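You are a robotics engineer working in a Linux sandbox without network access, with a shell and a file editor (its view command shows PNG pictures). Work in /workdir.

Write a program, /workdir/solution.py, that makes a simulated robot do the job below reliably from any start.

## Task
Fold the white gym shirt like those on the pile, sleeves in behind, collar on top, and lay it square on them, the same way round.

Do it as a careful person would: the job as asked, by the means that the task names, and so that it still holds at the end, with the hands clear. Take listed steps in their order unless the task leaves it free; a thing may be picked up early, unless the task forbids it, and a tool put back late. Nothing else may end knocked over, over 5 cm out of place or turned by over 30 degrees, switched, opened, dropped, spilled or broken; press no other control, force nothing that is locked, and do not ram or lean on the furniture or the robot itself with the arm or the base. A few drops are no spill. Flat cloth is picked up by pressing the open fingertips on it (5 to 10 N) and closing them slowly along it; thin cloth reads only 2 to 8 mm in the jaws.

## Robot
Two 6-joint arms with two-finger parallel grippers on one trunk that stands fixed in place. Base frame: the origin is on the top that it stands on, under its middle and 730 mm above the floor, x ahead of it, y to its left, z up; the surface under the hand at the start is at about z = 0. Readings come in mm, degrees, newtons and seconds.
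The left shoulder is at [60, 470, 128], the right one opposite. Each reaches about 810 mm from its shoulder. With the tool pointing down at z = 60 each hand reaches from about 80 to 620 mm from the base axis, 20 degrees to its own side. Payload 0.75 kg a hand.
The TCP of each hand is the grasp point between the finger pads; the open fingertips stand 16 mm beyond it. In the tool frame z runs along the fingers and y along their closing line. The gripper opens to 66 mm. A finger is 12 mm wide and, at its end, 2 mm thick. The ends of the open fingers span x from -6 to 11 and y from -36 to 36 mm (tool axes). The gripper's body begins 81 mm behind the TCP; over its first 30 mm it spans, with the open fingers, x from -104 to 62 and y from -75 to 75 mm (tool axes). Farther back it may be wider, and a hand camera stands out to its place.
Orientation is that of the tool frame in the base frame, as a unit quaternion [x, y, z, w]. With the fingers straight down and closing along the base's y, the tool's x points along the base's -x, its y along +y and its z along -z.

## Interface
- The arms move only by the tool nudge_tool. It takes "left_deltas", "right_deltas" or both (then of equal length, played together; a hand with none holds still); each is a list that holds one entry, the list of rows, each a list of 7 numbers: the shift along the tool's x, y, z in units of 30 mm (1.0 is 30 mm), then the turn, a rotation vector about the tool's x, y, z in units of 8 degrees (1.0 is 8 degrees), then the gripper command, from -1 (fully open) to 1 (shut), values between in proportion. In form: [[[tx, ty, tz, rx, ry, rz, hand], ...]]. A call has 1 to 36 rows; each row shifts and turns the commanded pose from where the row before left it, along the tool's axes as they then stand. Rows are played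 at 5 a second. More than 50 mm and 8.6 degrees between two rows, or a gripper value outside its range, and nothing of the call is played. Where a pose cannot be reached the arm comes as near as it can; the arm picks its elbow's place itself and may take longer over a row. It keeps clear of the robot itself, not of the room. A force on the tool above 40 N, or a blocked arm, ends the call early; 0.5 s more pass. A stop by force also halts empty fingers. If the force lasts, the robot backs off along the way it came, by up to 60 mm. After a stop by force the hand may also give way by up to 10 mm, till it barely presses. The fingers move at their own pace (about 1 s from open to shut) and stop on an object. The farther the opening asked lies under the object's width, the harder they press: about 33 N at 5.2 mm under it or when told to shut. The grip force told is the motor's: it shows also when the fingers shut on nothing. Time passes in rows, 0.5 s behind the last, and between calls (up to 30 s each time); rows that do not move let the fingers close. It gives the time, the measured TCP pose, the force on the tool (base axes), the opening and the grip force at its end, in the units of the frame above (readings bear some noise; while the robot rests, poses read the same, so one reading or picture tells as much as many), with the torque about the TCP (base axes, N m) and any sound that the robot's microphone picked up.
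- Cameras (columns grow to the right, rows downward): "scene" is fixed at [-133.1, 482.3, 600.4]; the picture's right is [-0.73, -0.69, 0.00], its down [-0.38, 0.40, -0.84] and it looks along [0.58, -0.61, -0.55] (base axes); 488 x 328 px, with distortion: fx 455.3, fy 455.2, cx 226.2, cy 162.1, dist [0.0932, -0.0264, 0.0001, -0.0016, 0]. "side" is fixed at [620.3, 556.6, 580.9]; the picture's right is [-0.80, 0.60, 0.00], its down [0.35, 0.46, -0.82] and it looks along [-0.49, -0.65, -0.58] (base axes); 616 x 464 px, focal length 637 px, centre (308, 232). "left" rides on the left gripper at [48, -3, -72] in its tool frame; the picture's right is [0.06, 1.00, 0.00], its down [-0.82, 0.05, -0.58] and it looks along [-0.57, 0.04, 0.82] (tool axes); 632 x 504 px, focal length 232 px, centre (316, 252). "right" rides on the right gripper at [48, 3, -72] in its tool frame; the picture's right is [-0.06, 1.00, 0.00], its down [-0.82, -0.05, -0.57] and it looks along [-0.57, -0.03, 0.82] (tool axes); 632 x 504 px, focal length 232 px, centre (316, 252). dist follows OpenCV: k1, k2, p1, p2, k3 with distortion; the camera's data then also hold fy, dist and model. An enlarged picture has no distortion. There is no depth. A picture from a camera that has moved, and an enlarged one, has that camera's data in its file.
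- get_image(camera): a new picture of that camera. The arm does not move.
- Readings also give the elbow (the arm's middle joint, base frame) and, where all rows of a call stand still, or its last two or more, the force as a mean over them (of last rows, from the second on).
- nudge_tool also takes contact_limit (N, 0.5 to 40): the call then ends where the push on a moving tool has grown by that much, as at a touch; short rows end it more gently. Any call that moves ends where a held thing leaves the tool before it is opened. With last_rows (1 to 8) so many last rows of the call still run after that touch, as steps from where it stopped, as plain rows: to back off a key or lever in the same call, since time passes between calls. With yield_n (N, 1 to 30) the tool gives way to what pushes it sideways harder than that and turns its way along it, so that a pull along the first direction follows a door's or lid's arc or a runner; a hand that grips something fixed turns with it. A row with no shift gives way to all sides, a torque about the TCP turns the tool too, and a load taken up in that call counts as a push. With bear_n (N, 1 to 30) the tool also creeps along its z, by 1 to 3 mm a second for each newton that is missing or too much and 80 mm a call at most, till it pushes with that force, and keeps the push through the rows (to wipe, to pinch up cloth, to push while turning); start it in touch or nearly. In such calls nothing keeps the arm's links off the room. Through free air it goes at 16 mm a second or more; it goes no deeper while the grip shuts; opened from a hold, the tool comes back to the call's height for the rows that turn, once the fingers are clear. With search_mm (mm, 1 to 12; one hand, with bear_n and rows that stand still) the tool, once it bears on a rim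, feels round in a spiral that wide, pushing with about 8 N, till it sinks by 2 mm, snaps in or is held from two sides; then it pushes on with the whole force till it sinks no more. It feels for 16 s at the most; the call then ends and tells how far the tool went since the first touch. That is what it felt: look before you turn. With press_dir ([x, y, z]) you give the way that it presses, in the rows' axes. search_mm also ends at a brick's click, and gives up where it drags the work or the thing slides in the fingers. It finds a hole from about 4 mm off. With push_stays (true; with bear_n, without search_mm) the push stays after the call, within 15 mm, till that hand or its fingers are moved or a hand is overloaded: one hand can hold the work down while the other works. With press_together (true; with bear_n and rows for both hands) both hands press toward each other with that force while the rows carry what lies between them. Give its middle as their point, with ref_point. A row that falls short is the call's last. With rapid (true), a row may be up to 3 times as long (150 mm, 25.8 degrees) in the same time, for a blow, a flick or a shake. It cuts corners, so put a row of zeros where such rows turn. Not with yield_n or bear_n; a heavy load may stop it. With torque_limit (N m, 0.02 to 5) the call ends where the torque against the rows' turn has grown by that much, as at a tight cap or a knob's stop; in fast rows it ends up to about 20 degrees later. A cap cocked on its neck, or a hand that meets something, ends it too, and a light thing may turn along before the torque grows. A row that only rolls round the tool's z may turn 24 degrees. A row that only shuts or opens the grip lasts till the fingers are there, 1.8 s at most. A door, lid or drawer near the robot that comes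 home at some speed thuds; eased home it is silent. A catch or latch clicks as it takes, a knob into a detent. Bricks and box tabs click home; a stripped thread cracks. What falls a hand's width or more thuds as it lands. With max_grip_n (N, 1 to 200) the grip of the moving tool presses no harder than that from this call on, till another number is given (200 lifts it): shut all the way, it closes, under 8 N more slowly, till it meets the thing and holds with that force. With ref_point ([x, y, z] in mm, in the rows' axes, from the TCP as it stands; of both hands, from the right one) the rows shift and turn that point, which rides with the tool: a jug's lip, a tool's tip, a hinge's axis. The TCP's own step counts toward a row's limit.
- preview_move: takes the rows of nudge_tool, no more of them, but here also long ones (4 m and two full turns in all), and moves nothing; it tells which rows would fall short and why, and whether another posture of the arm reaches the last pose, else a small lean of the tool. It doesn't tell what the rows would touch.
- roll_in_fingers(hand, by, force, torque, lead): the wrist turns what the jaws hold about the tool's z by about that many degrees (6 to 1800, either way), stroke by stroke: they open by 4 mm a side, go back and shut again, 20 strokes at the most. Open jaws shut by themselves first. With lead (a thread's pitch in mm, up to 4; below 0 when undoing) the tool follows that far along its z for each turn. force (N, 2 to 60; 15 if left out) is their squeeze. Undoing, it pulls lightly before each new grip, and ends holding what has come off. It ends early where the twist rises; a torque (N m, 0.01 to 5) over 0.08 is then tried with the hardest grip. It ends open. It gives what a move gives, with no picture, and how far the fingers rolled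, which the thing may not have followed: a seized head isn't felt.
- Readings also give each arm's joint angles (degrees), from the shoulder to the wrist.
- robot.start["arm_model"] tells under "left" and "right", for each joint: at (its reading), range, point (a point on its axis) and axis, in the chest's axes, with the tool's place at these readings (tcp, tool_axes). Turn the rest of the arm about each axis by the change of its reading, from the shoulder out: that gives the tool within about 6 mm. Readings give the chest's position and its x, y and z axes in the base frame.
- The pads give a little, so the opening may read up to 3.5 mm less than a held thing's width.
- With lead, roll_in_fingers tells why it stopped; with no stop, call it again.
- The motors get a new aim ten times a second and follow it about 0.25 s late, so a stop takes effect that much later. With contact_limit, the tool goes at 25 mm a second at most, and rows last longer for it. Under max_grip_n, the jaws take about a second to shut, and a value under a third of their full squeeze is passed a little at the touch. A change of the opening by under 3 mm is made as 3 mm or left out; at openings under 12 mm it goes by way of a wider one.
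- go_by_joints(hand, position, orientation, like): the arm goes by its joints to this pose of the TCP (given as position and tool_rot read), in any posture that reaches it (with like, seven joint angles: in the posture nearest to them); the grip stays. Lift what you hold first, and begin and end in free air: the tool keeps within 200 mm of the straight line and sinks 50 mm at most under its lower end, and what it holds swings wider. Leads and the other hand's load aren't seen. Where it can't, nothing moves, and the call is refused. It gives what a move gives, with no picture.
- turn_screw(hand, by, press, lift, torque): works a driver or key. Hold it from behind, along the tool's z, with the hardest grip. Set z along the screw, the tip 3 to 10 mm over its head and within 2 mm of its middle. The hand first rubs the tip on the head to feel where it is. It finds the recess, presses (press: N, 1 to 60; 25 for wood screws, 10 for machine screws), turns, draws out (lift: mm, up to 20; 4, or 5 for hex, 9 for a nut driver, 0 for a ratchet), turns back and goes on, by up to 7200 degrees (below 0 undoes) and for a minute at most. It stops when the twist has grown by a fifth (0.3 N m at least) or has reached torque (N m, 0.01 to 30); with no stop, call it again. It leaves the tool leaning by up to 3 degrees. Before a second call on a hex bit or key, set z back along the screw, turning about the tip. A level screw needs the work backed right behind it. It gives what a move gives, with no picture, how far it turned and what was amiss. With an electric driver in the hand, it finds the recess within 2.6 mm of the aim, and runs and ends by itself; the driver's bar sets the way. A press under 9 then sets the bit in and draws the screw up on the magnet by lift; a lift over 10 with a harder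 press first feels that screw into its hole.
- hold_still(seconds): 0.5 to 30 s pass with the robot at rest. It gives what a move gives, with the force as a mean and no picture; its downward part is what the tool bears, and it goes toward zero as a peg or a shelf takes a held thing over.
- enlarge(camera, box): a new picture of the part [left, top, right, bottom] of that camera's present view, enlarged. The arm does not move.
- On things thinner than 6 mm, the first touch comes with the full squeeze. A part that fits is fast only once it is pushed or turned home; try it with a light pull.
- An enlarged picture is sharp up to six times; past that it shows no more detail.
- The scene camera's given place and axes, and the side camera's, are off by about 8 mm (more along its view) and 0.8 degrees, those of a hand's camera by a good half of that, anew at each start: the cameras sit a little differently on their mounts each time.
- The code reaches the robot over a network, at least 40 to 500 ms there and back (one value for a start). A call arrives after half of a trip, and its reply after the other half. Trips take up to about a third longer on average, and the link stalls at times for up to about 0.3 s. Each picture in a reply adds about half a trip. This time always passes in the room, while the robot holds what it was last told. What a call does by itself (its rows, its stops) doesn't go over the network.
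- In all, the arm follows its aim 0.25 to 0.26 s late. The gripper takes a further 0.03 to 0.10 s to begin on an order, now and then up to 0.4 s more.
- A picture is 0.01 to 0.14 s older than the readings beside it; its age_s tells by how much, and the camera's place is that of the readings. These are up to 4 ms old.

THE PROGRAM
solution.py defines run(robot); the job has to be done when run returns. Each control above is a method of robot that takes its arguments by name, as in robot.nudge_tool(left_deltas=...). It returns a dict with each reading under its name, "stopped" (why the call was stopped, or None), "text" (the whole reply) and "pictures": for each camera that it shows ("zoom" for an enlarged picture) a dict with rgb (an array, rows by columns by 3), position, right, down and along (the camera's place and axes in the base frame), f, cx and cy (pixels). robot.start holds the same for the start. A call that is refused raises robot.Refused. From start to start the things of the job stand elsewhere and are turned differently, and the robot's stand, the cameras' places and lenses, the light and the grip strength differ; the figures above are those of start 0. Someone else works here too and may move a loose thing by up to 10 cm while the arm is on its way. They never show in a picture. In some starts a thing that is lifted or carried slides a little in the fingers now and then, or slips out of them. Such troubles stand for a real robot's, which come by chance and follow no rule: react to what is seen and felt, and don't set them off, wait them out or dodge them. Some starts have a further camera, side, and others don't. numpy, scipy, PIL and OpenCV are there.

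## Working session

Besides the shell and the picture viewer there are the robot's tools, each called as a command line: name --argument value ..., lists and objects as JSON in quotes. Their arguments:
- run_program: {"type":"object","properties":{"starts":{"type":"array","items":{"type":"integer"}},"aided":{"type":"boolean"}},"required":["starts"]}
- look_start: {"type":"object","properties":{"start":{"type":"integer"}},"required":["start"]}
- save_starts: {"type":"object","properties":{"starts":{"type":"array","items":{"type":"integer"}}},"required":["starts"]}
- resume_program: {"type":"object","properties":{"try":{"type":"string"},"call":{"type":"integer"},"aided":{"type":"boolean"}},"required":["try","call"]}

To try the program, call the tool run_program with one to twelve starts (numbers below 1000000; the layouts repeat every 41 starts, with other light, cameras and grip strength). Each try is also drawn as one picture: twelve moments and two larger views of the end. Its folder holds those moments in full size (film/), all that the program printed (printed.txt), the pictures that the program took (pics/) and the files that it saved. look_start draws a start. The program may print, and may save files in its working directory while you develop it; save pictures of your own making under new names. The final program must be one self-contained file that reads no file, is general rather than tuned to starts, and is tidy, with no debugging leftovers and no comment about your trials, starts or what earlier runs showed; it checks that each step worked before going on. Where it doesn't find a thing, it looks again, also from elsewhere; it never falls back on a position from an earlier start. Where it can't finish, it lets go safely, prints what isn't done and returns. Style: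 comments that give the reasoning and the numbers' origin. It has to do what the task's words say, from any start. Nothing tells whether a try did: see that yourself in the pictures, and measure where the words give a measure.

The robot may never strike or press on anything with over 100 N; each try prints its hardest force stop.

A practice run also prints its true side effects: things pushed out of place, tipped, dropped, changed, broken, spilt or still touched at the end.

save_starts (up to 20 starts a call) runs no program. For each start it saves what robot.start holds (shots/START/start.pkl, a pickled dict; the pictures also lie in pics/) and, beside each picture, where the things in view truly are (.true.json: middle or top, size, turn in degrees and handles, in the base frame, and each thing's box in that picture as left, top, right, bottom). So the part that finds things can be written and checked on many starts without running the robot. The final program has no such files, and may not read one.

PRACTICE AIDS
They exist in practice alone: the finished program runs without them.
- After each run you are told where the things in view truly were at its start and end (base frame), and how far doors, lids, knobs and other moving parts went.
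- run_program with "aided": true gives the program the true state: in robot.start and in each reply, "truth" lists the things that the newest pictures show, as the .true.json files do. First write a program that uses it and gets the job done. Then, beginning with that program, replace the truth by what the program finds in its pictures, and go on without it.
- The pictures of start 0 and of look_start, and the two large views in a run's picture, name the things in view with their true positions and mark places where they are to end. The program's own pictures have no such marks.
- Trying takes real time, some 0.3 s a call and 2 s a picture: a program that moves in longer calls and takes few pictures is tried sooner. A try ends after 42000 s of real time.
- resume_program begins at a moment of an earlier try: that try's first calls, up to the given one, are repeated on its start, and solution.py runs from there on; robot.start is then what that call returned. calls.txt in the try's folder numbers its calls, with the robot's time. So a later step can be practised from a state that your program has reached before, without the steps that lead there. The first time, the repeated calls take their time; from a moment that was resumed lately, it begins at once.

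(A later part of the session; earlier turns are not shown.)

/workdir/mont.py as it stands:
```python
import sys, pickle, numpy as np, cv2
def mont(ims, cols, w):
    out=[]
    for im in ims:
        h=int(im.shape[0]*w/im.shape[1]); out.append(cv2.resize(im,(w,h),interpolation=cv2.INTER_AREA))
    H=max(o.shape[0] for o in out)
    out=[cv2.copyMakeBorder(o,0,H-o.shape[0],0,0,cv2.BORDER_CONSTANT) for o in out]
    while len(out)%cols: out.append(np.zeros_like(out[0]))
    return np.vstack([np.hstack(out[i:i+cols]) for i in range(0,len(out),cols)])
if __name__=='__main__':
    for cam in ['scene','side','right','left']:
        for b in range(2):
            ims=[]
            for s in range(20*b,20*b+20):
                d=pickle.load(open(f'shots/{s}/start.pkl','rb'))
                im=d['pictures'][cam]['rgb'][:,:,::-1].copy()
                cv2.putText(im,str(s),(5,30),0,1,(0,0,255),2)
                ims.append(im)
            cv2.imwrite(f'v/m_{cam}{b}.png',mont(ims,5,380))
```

View /workdir/v/show.png

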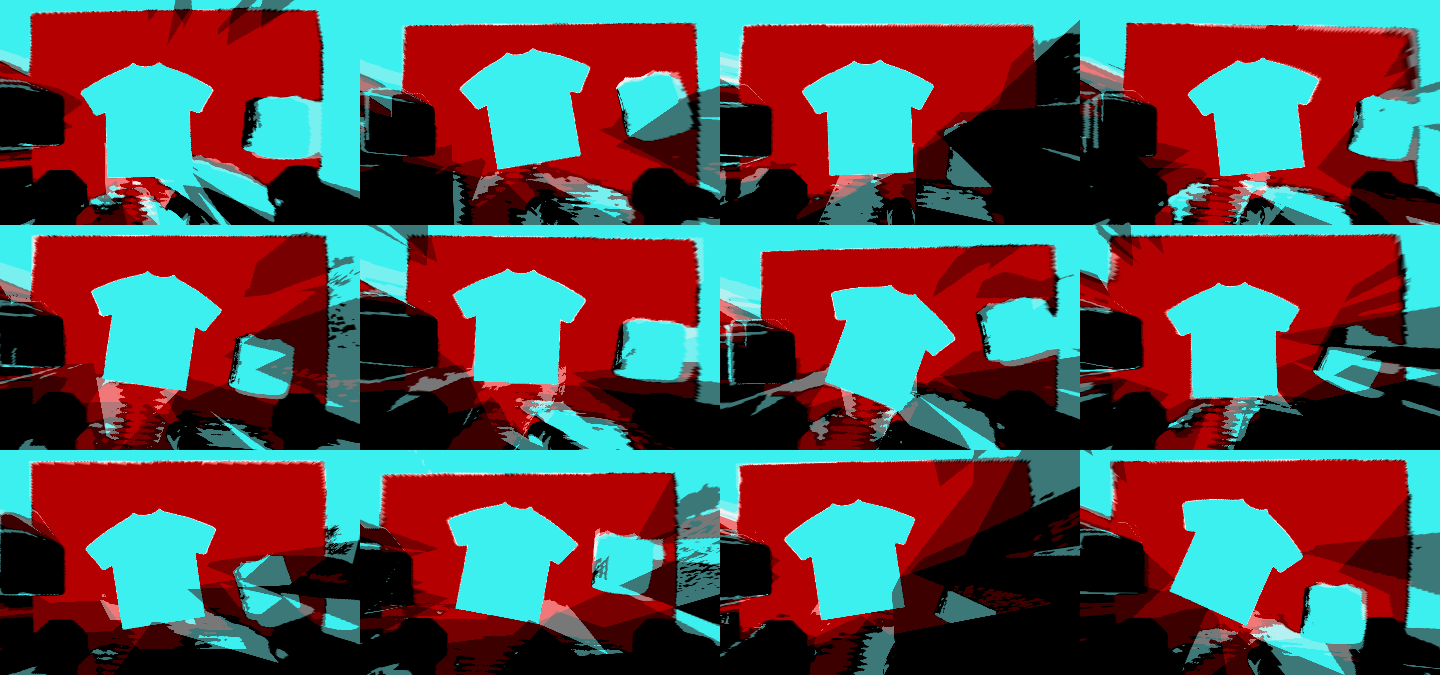

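```bash
cd /workdir && ls && cat mk.sh && cat p1_core.py
```

```text
e1.py
e2.py
e3.py
geo0.py
geo1.py
geo2.py
geo3.py
geo4.py
geo5.py
lib0.py
lib1.py
lib2.py
mk.sh
mont.py
p1_core.py
p2_vision.py
pics
runs
shots
show.py
solution.py
start0
t1.py
tools_overview.py
v
#!/bin/bash
cat "$@" > /workdir/solution.py
"""Fold the gym shirt like those on the pile and lay it on them.

Lengths are in mm and angles in degrees, in the base frame. A garment's own
frame has u from the middle of the hem toward the collar and v to the left of it.
"""
import cv2
import numpy as np
from scipy import ndimage
from scipy.spatial.transform import Rotation

HANDS = ("left", "right")
UP = np.array([0.0, 0.0, 1.0])

# Figures from the robot's description.
TIP = 16.0                      # the fingertips stand this far beyond the TCP
OPEN = 66.0                     # full opening of the jaws
ROW_MM, ROW_DEG = 30.0, 8.0     # units of a row
MAX_MM, MAX_DEG = 48.0, 8.3     # just under the 50 mm and 8.6 degrees allowed per row
MAX_ROWS = 36
# Points of the gripper's body in tool axes from the fingertips: the box that is given for its
# first 30 mm, and the wrist behind it.
BODY = np.array([(x, y, z) for x in (-104, -20, 62) for y in (-75, 0, 75) for z in (-97, -127)]
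                + [(x, y, -216) for x in (-45, 45) for y in (-45, 45)], float)

TRAVEL_Z = 110.0                # fingertips cross the table this high, over baskets and piles


class Trouble(Exception):
    """A step did not work and cannot be put right."""


# ---------------------------------------------------------------- geometry

def rot(axis, degrees):
    """Rotation matrix about an axis."""
    return cv2.Rodrigues(np.asarray(axis, float) * np.radians(degrees))[0]


def rot_y(degrees):
    c, s = np.cos(np.radians(degrees)), np.sin(np.radians(degrees))
    return np.array([[c, 0, s], [0, 1, 0], [-s, 0, c]])


def rot_z(degrees):
    c, s = np.cos(np.radians(degrees)), np.sin(np.radians(degrees))
    return np.array([[c, -s, 0], [s, c, 0], [0, 0, 1]])


def turn_vector(matrix):
    """Rotation vector in degrees."""
    return Rotation.from_matrix(matrix).as_rotvec(degrees=True)


def heading(degrees):
    return np.array([np.cos(np.radians(degrees)), np.sin(np.radians(degrees))])


def bearing(vector):
    return float(np.degrees(np.arctan2(vector[1], vector[0])))


def wrap(degrees):
    return (degrees + 180.0) % 360.0 - 180.0


def at_height(xy, z):
    return np.array([xy[0], xy[1], z], float)


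def tool(yaw, lean=0.0):
    """Tool axes with the hand camera looking toward yaw and the fingers leaning that way.

    The jaws close across yaw, so both fingertips stand at the same height."""
    return rot_z(yaw) @ rot_y(180.0 - lean)


def tipped(axes, toward, degrees):
    """Tool axes tipped so that fingers that pointed down point toward a bearing."""
    return rot(at_height(heading(toward - 90.0), 0), degrees) @ axes


def place(pose, points):
    """Points (u, v) of a garment lying at pose (x, y, turn), in the base frame."""
    return np.asarray(points, float) @ rot_z(pose[2])[:2, :2].T + np.asarray(pose[:2])


def unplace(pose, points):
    """Points of the base frame in the frame of a garment."""
    return (np.asarray(points, float) - np.asarray(pose[:2])) @ rot_z(pose[2])[:2, :2]


def along_outline(polygon, step):
    """Evenly spread points on a closed polygon."""
    closed = np.vstack([polygon, polygon[:1]])
    run = np.r_[0, np.cumsum(np.linalg.norm(np.diff(closed, axis=0), axis=1))]
    s = np.arange(0, run[-1], step)
    return np.c_[np.interp(s, run, closed[:, 0]), np.interp(s, run, closed[:, 1])]


# ---------------------------------------------------------------- the arms

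class Arm:
    """One arm: its kinematics, the errors of its readings and what it was last told.

    Angles are kept as (azimuth, upper arm from upright, elbow bend, forearm roll, wrist bend,
    tool roll). A pose is (fingertip middle, tool axes)."""

    def __init__(self, name, start):
        self.name = name
        model = start["arm_model"][name]
        points = np.array(model["point"], float)
        self.shoulder = points[1] + np.array(start["chest position"])
        self.upper = np.linalg.norm(points[3] - points[1])
        self.fore = np.linalg.norm(points[5] - points[3])
        self.hand = np.linalg.norm(np.array(model["tcp"]) - points[5]) + TIP
        # The upper arm is cranked, so its line differs from the shoulder's reading by a fixed angle.
        line = points[3] - points[1]
        crank = np.degrees(np.arcsin(np.hypot(*line[:2]) / self.upper))
        crank = crank * np.sign(line[:2] @ (points[5] - points[1])[:2]) - model["at"][1]
        ranges = np.array(model["range"], float)[[0, 1, 3, 4, 5, 6]]
        self.ranges = ranges + np.array([0, crank, -crank, 0, 0, 0])[:, None]
        self.errors = np.zeros(12)      # six joint zeros, then shift and turn of the camera's mount
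        self.read(start)
        picture = start["pictures"][name]
        tip, axes = self.reading
        self.mount = (axes.T @ (picture["position"] - tip),
                      axes.T @ np.c_[picture["right"], picture["down"], picture["along"]])
        self.command = self.reading
        self.opening = OPEN
        self.unsure = False             # whether the robot changed the command by itself

    def read(self, reply):
        axes = Rotation.from_quat(reply[self.name + "_tool_rot"]).as_matrix()
        self.reading = (np.array(reply[self.name + "_position"]) + TIP * axes[:, 2], axes)
        self.width = reply[self.name + "_grip_width"]

    def angles(self, tip, axes):
        wrist = tip - self.hand * axes[:, 2] - self.shoulder
        a, b = self.upper, self.fore
        d = min(np.linalg.norm(wrist), a + b - 1e-6)
        slope = np.degrees(np.arctan2(np.hypot(wrist[0], wrist[1]), wrist[2]))
        upper = slope - np.degrees(np.arccos(np.clip((a * a + d * d - b * b) / (2 * a * d), -1, 1)))
        fore = slope + np.degrees(np.arccos(np.clip((b * b + d * d - a * a) / (2 * b * d), -1, 1)))
        m = (rot_z(bearing(wrist)) @ rot_y(fore)).T @ axes
        return np.array([bearing(wrist), upper, fore - upper, bearing(m[:2, 2]),
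                         np.degrees(np.arccos(np.clip(m[2, 2], -1, 1))), bearing((-m[2, 0], m[2, 1]))])

    def links(self, q):
        """Elbow, wrist and pose at these angles."""
        swing = rot_z(q[0])
        fore = swing @ rot_y(q[1] + q[2])
        axes = fore @ rot_z(q[3]) @ rot_y(q[4]) @ rot_z(q[5])
        elbow = self.shoulder + self.upper * (swing @ rot_y(q[1]))[:, 2]
        wrist = elbow + self.fore * fore[:, 2]
        return elbow, wrist, (wrist + self.hand * axes[:, 2], axes)

    def shifted(self, pose, change):
        return self.links(self.angles(*pose) + change)[2]

    @property
    def pose(self):
        """Where the fingertips truly are."""
        return self.shifted(self.reading, self.errors[:6])

    @property
    def aim(self):
        """Where the fingertips were last told to be."""
        return self.shifted(self.command, self.errors[:6])

    def camera(self, pose, errors=None):
        """Place and axes of the hand's camera when the tool truly has this pose."""
        errors = self.errors if errors is None else errors
        tip, axes = pose
        return (tip + axes @ (self.mount[0] + errors[6:9]),
                axes @ cv2.Rodrigues(np.radians(errors[9:]))[0] @ self.mount[1])

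    def slack(self, tip, axes):
        """How far, in degrees, the nearest joint is from trouble; below 0 the pose is avoided.

        An elbow within 20 degrees of straight and a wrist within 15 are trouble too: there small
        steps of the tool need large steps of the joints."""
        q = self.angles(tip, axes) - self.errors[:6]
        stretch = np.linalg.norm(tip - self.hand * axes[:, 2] - self.shoulder) - self.upper - self.fore
        return min((q - self.ranges[:, 0]).min() - 3, (self.ranges[:, 1] - q).min() - 3,
                   q[2] - 20 - max(stretch, 0), 150 - q[2], q[4] - 15)

    def spine(self, pose):
        """Points along the forearm and the hand, for keeping the two arms apart."""
        elbow, wrist, _ = self.links(self.angles(*pose))
        return np.vstack([np.linspace(elbow, wrist, 5), np.linspace(wrist, pose[0] - 100 * pose[1][:, 2], 3)])


def between(a, b, share):
    """The step (fingertips, axes, opening) that lies a share of the way from a to b."""
    turn = cv2.Rodrigues(np.radians(turn_vector(a[1].T @ b[1])) * share)[0]
    return a[0] + (b[0] - a[0]) * share, a[1] @ turn, a[2] + (b[2] - a[2]) * share


def rows_needed(a, b, mm=MAX_MM):
    return max(1, int(np.ceil(max(np.linalg.norm(b[0] - a[0]) / mm,
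                                  np.linalg.norm(turn_vector(a[1].T @ b[1])) / MAX_DEG))))


def line(a, b, rows):
    """Evenly spaced steps from a (left out) to b."""
    return [between(a, b, k / rows) for k in range(1, rows + 1)]


class Rig:
    """Moves the two arms along tracks of steps (fingertips, axes, opening), in true coordinates."""

    def __init__(self, robot):
        self.robot = robot
        self.arms = {name: Arm(name, robot.start) for name in HANDS}

    def step(self, hand):
        """The step that a hand was last told."""
        return (*self.arms[hand].aim, self.arms[hand].opening)

    def play(self, tracks, **options):
        """Plays the tracks together; returns whether they ran to their end."""
        count = max(map(len, tracks.values()))
        told = {h: [(*self.arms[h].command, self.arms[h].opening)] for h in tracks}
        for k in range(count):
            goals = {}
            for h, track in tracks.items():
                tip, axes, opening = track[min(k, len(track) - 1)]
                goals[h] = (*self.arms[h].shifted((tip, axes), -self.arms[h].errors[:6]), opening)
            rows = max(rows_needed(told[h][-1], goals[h]) for h in tracks)
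            for h in tracks:
                told[h] += line(told[h][-1], goals[h], rows)
        count = max(map(len, told.values())) - 1
        return all(self._call({h: steps[k:k + MAX_ROWS + 1] for h, steps in told.items()}, options)
                   for k in range(0, count, MAX_ROWS))

    def _call(self, told, options):
        deltas = {h + "_deltas": [[
            [*map(float, a[1].T @ (b[0] - TIP * b[1][:, 2] - a[0] + TIP * a[1][:, 2]) / ROW_MM),
             *map(float, turn_vector(a[1].T @ b[1]) / ROW_DEG), float(np.clip(1 - 2 * b[2] / OPEN, -1, 1))]
            for a, b in zip(steps, steps[1:])]] for h, steps in told.items()}
        reply = self.robot.nudge_tool(**deltas, **options)
        whole = not reply["stopped"] and "out of reach" not in reply["text"]
        for h, arm in self.arms.items():
            arm.read(reply)
            if h not in told:
                continue
            tip, axes, arm.opening = told[h][-1]
            if not whole:
                arm.command, arm.unsure = arm.reading, True
            elif "bear_n" in options:
                # Pressing moves the command by an amount that is not told.
                arm.command, arm.unsure = (arm.reading[0], axes), True
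            else:
                # At rest in free air the tool lies within some mm of its command, so the reading
                # tells what the command is: mostly so after a press, else just a little.
                trust = 0.8 if arm.unsure else 0.15
                arm.command = between((tip, axes, 0), (*arm.reading, 0), trust)[:2]
                arm.unsure = False
        return whole

    def route(self, hand, goal, height):
        """Corners of a way to goal: up, across by the joints (which is always in reach), down."""
        arm, start = self.arms[hand], self.step(hand)

        def raised(step):
            tip = at_height(step[0], max(step[0][2], height))
            while tip[2] > step[0][2] + 5 and arm.slack(tip, step[1]) < -5:
                tip[2] -= 5
            return tip, step[1], step[2]

        a, b = raised(start), raised(goal)
        qa, qb = arm.angles(*a[:2]), arm.angles(*b[:2])
        corners = [start, a]
        for share in np.linspace(0, 1, 13)[1:]:
            tip, axes = arm.links(qa + (qb - qa) * share)[2]
            floor = a[0][2] + (b[0][2] - a[0][2]) * share
            corners.append((at_height(tip, max(tip[2], min(floor, height))), axes, goal[2]))
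        return corners + [goal]

    def travel(self, goals, height=TRAVEL_Z):
        """Takes the hands to their goals through free air."""
        routes = {h: self.route(h, goal, height) for h, goal in goals.items()}
        cost = {h: np.cumsum([0] + [max(np.linalg.norm(b[0] - a[0]) / MAX_MM, 1e-3,
                                        np.linalg.norm(turn_vector(a[1].T @ b[1])) / MAX_DEG)
                                    for a, b in zip(r, r[1:])]) for h, r in routes.items()}
        rows = int(np.ceil(1.08 * max(c[-1] for c in cost.values()))) + 1
        tracks = {}
        for h, corners in routes.items():
            marks = np.interp(np.linspace(0, cost[h][-1], rows + 1)[1:], cost[h], np.arange(len(corners)))
            index = np.minimum(marks.astype(int), len(corners) - 2)
            tracks[h] = [between(corners[i], corners[i + 1], m - i) for i, m in zip(index, marks)]
        return self.play(tracks)
```

```bash
cd /workdir && cat p2_vision.py && cat t1.py && cat show.py && ls runs
```

```text
# ---------------------------------------------------------------- pictures

# The plan view covers all that the arms can reach: x0, y0, cell size, cells along x and y.
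PLAN_X, PLAN_Y, CELL, PLAN_SHAPE = -60.0, -720.0, 4.0, (225, 360)
PLAN_POINTS = np.stack(np.meshgrid(PLAN_X + CELL * np.arange(PLAN_SHAPE[0]),
                                   PLAN_Y + CELL * np.arange(PLAN_SHAPE[1]), indexing="ij"), -1)
CLOTH_Z = 2.0       # half the thickness of a shirt lying flat


def cell_of(points):
    index = np.round((np.asarray(points)[..., :2] - (PLAN_X, PLAN_Y)) / CELL).astype(int)
    return np.clip(index[..., 0], 0, PLAN_SHAPE[0] - 1), np.clip(index[..., 1], 0, PLAN_SHAPE[1] - 1)


def plan_mask(polygon):
    mask = np.zeros(PLAN_SHAPE, np.uint8)
    corners = (polygon - (PLAN_X, PLAN_Y))[:, ::-1] / CELL
    return cv2.fillPoly(mask, [np.round(corners * 16).astype(np.int32)], 1, shift=4) > 0


class View:
    """A hand camera's picture, sorted into white cloth, brown table top and the rest."""

    def __init__(self, picture, arm):
        self.arm = arm
        self.f, self.centre = picture["f"], np.array([picture["cx"], picture["cy"]])
        axes = np.c_[picture["right"], picture["down"], picture["along"]] @ arm.mount[1].T
        axes = Rotation.from_matrix(axes).as_matrix()
        self.angles = arm.angles(picture["position"] - axes @ arm.mount[0], axes)
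        self._sort(picture["rgb"].astype(np.float32))

    def camera(self, errors=None):
        errors = self.arm.errors if errors is None else errors
        return self.arm.camera(self.arm.links(self.angles + errors[:6])[2], errors)

    def pixels(self, points):
        """Columns and rows of base frame points; far off the picture for those behind it."""
        position, axes = self.camera()
        local = (points - position) @ axes
        return np.where(local[..., 2:] > 1, self.f * local[..., :2] / np.maximum(local[..., 2:], 1)
                        + self.centre - 0.5, -1e4).astype(np.float32)

    def sample(self, image, points):
        where = self.pixels(points)
        return cv2.remap(image.astype(np.float32), where[..., 0], where[..., 1], cv2.INTER_LINEAR)

    def plan(self, image, z):
        """An image of this view as it falls on the level z."""
        return self.sample(image, np.dstack([PLAN_POINTS, np.full(PLAN_SHAPE, z)]))

    def _sort(self, rgb):
        # Exposure and colour cast differ, so all is judged against the cloth's own white: the
        # brightest part of what lies well within the arms' reach, which leaves out walls and floor.
        smooth = cv2.GaussianBlur(rgb, (0, 0), 1.0) + 3.0
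        reach = at_height((0, 0), 0) + np.dstack([PLAN_POINTS[35:165:2, 65:295:2], np.zeros((65, 115))])
        seen = self.sample(smooth, reach).reshape(-1, 3)
        seen = seen[seen[:, 0] > 0]
        if len(seen) < 50:
            seen = smooth.reshape(-1, 3)
        least = seen.min(1)
        white = np.median(seen[least >= 0.8 * np.percentile(least, 99)], axis=0)
        self.light = smooth[..., 2] / white[2]
        warmth = smooth[..., 0] / white[0] / self.light
        # Against that white the wood has 1.5 to 2 times as much red as blue, the black robot and
        # shaded cloth about as much; the robot stays under a third of the brightness.
        self.cloth = (self.light > 0.45) & (warmth > 0.8) & (warmth < 1.2)
        self.table = ndimage.binary_opening((warmth > 1.27) & (self.light < 0.5)
                                            & (smooth[..., 0] > 0.13 * white[0]), np.ones((3, 3)))
        self._trace(cv2.GaussianBlur(rgb[..., 2], (0, 0), 0.7))

    def _trace(self, blue):
        """Finds, to a part of a pixel, the edges where cloth ends on bare table."""
        mask = self.cloth.astype(np.uint8)
        outlines = cv2.findContours(mask, cv2.RETR_EXTERNAL, cv2.CHAIN_APPROX_NONE)[0]
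        points = np.vstack([np.zeros((0, 2), int)] + [c[::3, 0] for c in outlines if len(c) > 40])
        slope = np.gradient(cv2.GaussianBlur(mask.astype(np.float32), (0, 0), 2.0))
        out = -np.c_[slope[1][points[:, 1], points[:, 0]], slope[0][points[:, 1], points[:, 0]]]
        out /= np.linalg.norm(out, axis=1, keepdims=True) + 1e-9

        def across(image, offsets):
            where = points[:, None] + offsets[None, :, None] * out[:, None]
            return ndimage.map_coordinates(image, [where[..., 1], where[..., 0]], order=1)

        offsets = np.arange(-3.0, 4.1, 0.5)
        profile = across(blue, offsets)
        low, high = profile[:, -3:].mean(1, keepdims=True), profile[:, :3].mean(1, keepdims=True)
        edge = offsets[0] - 0.25 + 0.5 * np.clip((profile - low) / np.maximum(high - low, 1), 0, 1).sum(1)
        good = (across(self.table.astype(np.float32), np.array([4.0, 6.0])).min(1) > 0.5) & (high > 1.5 * low)[:, 0]
        pixels = (points + edge[:, None] * out)[good] + 0.5
        self.rays = np.c_[(pixels - self.centre) / self.f, np.ones(len(pixels))]
        self.outward = np.c_[out[good] / self.f, np.zeros(len(pixels))]

    def edge_points(self, z, errors=None, rays=None):
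        """The edges as they fall on the level z, and the mm that a pixel spans there."""
        position, axes = self.camera(errors)
        way = (self.rays if rays is None else rays) @ axes.T
        depth = (z - position[2]) / np.minimum(way[:, 2], -0.05)
        return position[:2] + way[:, :2] * depth[:, None], depth * np.linalg.norm(way, axis=1) / self.f


def votes(views, z):
    """Per cell of the plan, how many views show cloth and how many bare table on the level z."""
    return (sum(view.plan(view.cloth, z) for view in views), sum(view.plan(view.table, z) for view in views))


def search(views, polygon, z, turns, near=None, radius=0.0, without=None):
    """The pose at which an outline best covers cloth with bare table round it, and that share."""
    cloth, table = votes(views, z)
    evidence = ((cloth - table) / np.maximum(cloth + table, 1)).astype(np.float32)
    if without is not None:
        evidence[without] = 0
    evidence = cv2.resize(evidence, None, fx=0.5, fy=0.5, interpolation=cv2.INTER_AREA)
    middle = (polygon.min(0) + polygon.max(0)) / 2
    half = int(np.linalg.norm(polygon - middle, axis=1).max() / (2 * CELL)) + 5
    padded = cv2.copyMakeBorder(evidence, half, half, half, half, cv2.BORDER_CONSTANT)
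    where = PLAN_POINTS[:2 * evidence.shape[0]:2, :2 * evidence.shape[1]:2] + CELL / 2
    best = (-np.inf, None)
    for turn in turns:
        inside = np.zeros((2 * half + 1,) * 2, np.uint8)
        corners = place((0, 0, turn), polygon - middle)[:, ::-1] / (2 * CELL) + half
        cv2.fillPoly(inside, [np.round(corners).astype(np.int32)], 1)
        pattern = 2.0 * inside - cv2.dilate(inside, np.ones((9, 9), np.uint8))
        score = cv2.matchTemplate(padded, pattern.astype(np.float32), cv2.TM_CCORR) / np.abs(pattern).sum()
        if near is not None:
            score[np.linalg.norm(where - near, axis=2) > radius] = -np.inf
        peak = np.unravel_index(score.argmax(), score.shape)
        if score[peak] > best[0]:
            best = (float(score[peak]), np.array([*place((*where[peak], turn), -middle), turn]))
    return best[1], best[0]


def fit_outline(views, outline, guess, spread, z, gates=(30, 20, 12, 8, 5, 5), calibrate=False):
    """Least squares of the edges in the views against outline(values), a polygon on the level z.

    The values are held to their guess by spread. With calibrate, the errors of the arms are
    found along with them. Returns the values and the share of the outline that edges bear out."""
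    arms = list(dict.fromkeys(view.arm for view in views)) if calibrate else []
    size = len(guess)
    x = np.concatenate([guess] + [arm.errors for arm in arms]).astype(float)
    centre = np.r_[guess, np.zeros(12 * len(arms))]
    spread = np.concatenate([spread] + [ARM_SPREAD] * len(arms))

    def errors(x, view):
        return x[size + 12 * arms.index(view.arm):][:12] if arms else None

    def sides(x):
        corners = outline(x[:size])
        run = np.roll(corners, -1, axis=0) - corners
        length = np.maximum(np.linalg.norm(run, axis=1), 1e-6)
        area = np.sum(corners[:, 0] * run[:, 1] - corners[:, 1] * run[:, 0])
        return corners, run, length, np.sign(area) * run[:, ::-1] * (1, -1) / length[:, None]

    for gate in gates:
        corners, run, length, normal = sides(x)
        matched = []
        for view in views:
            points, scale = view.edge_points(z, errors(x, view))
            out = view.edge_points(z, errors(x, view), view.rays + view.outward)[0] - points
            off = points[:, None] - corners
            off -= np.clip((off * run).sum(2) / length ** 2, 0, 1)[..., None] * run
            # An edge only matches a side that faces the same way.
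            distance = np.linalg.norm(off, axis=2) + 1e3 * ((out @ normal.T <= 0) | (length < 1))
            keep = (distance.min(1) < 2 * gate) & (scale < 6)
            matched.append((view, view.rays[keep], distance.argmin(1)[keep], scale[keep]))
        side = np.concatenate([m[2] for m in matched])
        scale = np.concatenate([m[3] for m in matched])

        def edges(x):
            return np.vstack([view.edge_points(z, errors(x, view), rays)[0] for view, rays, _, _ in matched])

        def misfit(x, points):
            corners, _, _, normal = sides(x)
            return ((points - corners[side]) * normal[side]).sum(1)

        points = edges(x)
        miss = misfit(x, points)
        slope = np.column_stack([(misfit(x + d, points if k < size else edges(x + d)) - miss) / 0.01
                                 for k, d in enumerate(0.01 * np.eye(len(x)))])
        # Neighbouring edge points share their errors, so each counts as good to 2 px and 2 mm only.
        weight = np.clip(1 - (miss / (2 * gate)) ** 2, 0, 1) ** 2 / (4 * scale ** 2 + 4)
        x = x - np.linalg.solve(slope.T @ (weight[:, None] * slope) + np.diag(spread ** -2.0),
                                slope.T @ (weight * miss) + (x - centre) / spread ** 2)
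    for k, arm in enumerate(arms):
        arm.errors = x[size + 12 * k:][:12]
    points = edges(x)
    rim = along_outline(outline(x[:size]), 10.0)
    gap = np.linalg.norm(rim[:, None] - points, axis=2).min(1) if len(points) else np.full(len(rim), np.inf)
    return x[:size], float(np.mean(gap < 1.5 * gates[-1]))


# How far the joints' zeros (degrees) and the camera's mount (mm, degrees) may be off: the wrist
# carries the 2 to 6 degrees that the robot's description gives, the large joints its few mm.
ARM_SPREAD = np.array([0.9, 0.5, 0.5, 2.2, 1.6, 1.9, 4.0, 4.0, 4.0, 0.4, 0.4, 0.4])

# The left half of a child's T-shirt, as a first guess that the pictures correct.
HEM, ARMPIT, CUFF_LOW, CUFF_HIGH, SHOULDER, NECK, COLLAR_TIP, NAPE_SIDE, NAPE = range(9)
T_SHIRT = np.array([(0, 166), (262, 166), (247, 204), (341, 263), (400, 162),
                    (438, 68), (451, 53), (438, 29), (435, 0)], float)


def mirrored(half):
    return np.vstack([half, half[-2::-1] * (1, -1)])


def survey_shirt(views):
    """Finds the open shirt's pose and outline, and the errors of both arms along with them."""
    pose, cover = search(views, mirrored(T_SHIRT), CLOTH_Z, np.arange(-180, 180, 8))
    if cover < 0.3:
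        return None
    # First the shirt keeps its shape while the cameras come into line; then its corners go free,
    # but for the hem's u and the nape's v, which define its frame.
    pose, _ = fit_outline(views, lambda p: place(p, mirrored(T_SHIRT)), pose, np.array([200.0, 200, 60]),
                          CLOTH_Z, (45, 35, 25, 15, 8), calibrate=True)
    spread = np.full(T_SHIRT.size, 6.0)
    spread[[0, -1]] = 1e-3
    values, borne = fit_outline(views, lambda p: place(p[:3], mirrored(p[3:].reshape(-1, 2))),
                                np.r_[pose, T_SHIRT.ravel()], np.r_[200, 200, 60, spread],
                                CLOTH_Z, (8, 5, 4, 3), calibrate=True)
    return (values[:3], values[3:].reshape(-1, 2)) if borne > 0.6 else None

import pickle,time
exec(open('p1_core.py').read()+open('p2_vision.py').read())
np.set_printoptions(precision=1,suppress=True,linewidth=200)
from mont import mont
ims=[]
for s in range(12):
    st=pickle.load(open(f'shots/{s}/start.pkl','rb')); t,am,log=pickle.load(open(f'runs/008_start{s}/views.pkl','rb'))
    oc=np.array(t['own_corners'])[:,:2]; o=(oc[0]+oc[1])/2; tp=np.r_[o,bearing((oc[2]+oc[3])/2-o)]
    res=[]
    for sel in (range(18),[0,1,2,3,9,10,11,12]):
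        arms={h:Arm(h,st) for h in HANDS}; t0=time.process_time()
        views=[View(log[i][2],arms[log[i][0]]) for i in sel]; t1=time.process_time()
        pose,half=survey_shirt(views); t2=time.process_time()
        tips=[unplace(pose,arms[h].shifted((np.array(p,float),tool(0)),arms[h].errors[:6])[0][:2]) for h,p in(('left',[300,200,0]),('right',[300,0,0]))]
        res.append(np.ravel(tips))
    print(s,pose-tp,'tips diff',res[1]-res[0],'t %.1f %.1f'%(t1-t0,t2-t1),np.abs(half-T_SHIRT).max().round(1))
    c,tb=votes(views,2); im=np.dstack([np.minimum(c,2)*120,np.minimum(c,2)*120,np.minimum(tb,3)*60+np.minimum(c,1)*60]).astype('u1')[::-1,::-1]; ims.append(im)
print(half.T, arms['left'].ranges.T)
cv2.imwrite('v/show.png',mont(ims,4,360))
import sys,glob,cv2,os
from mont import mont
d=sys.argv[1]; pat=sys.argv[2] if len(sys.argv)>2 else '*'; cols=int(sys.argv[3]) if len(sys.argv)>3 else 3; w=int(sys.argv[4]) if len(sys.argv)>4 else 600
fs=[]
for p in pat.split(','): fs+=sorted(glob.glob(f'{d}/pics/{p}.png'))
fs=[f for f in fs if not os.path.basename(f).startswith('000') or '000' in pat]
ims=[]
for f in fs:
    im=cv2.imread(f); cv2.putText(im,os.path.basename(f)[:-4],(5,25),0,0.8,(0,0,255),2); ims.append(im)
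cv2.imwrite('v/show.png',mont(ims,cols,w)); print(len(ims))
002_start1
004_start0
005_start0
007_start123
007_start41
007_start82
008_start0
008_start1
008_start10
008_start11
008_start2
008_start3
008_start4
008_start5
008_start6
008_start7
008_start8
008_start9
```

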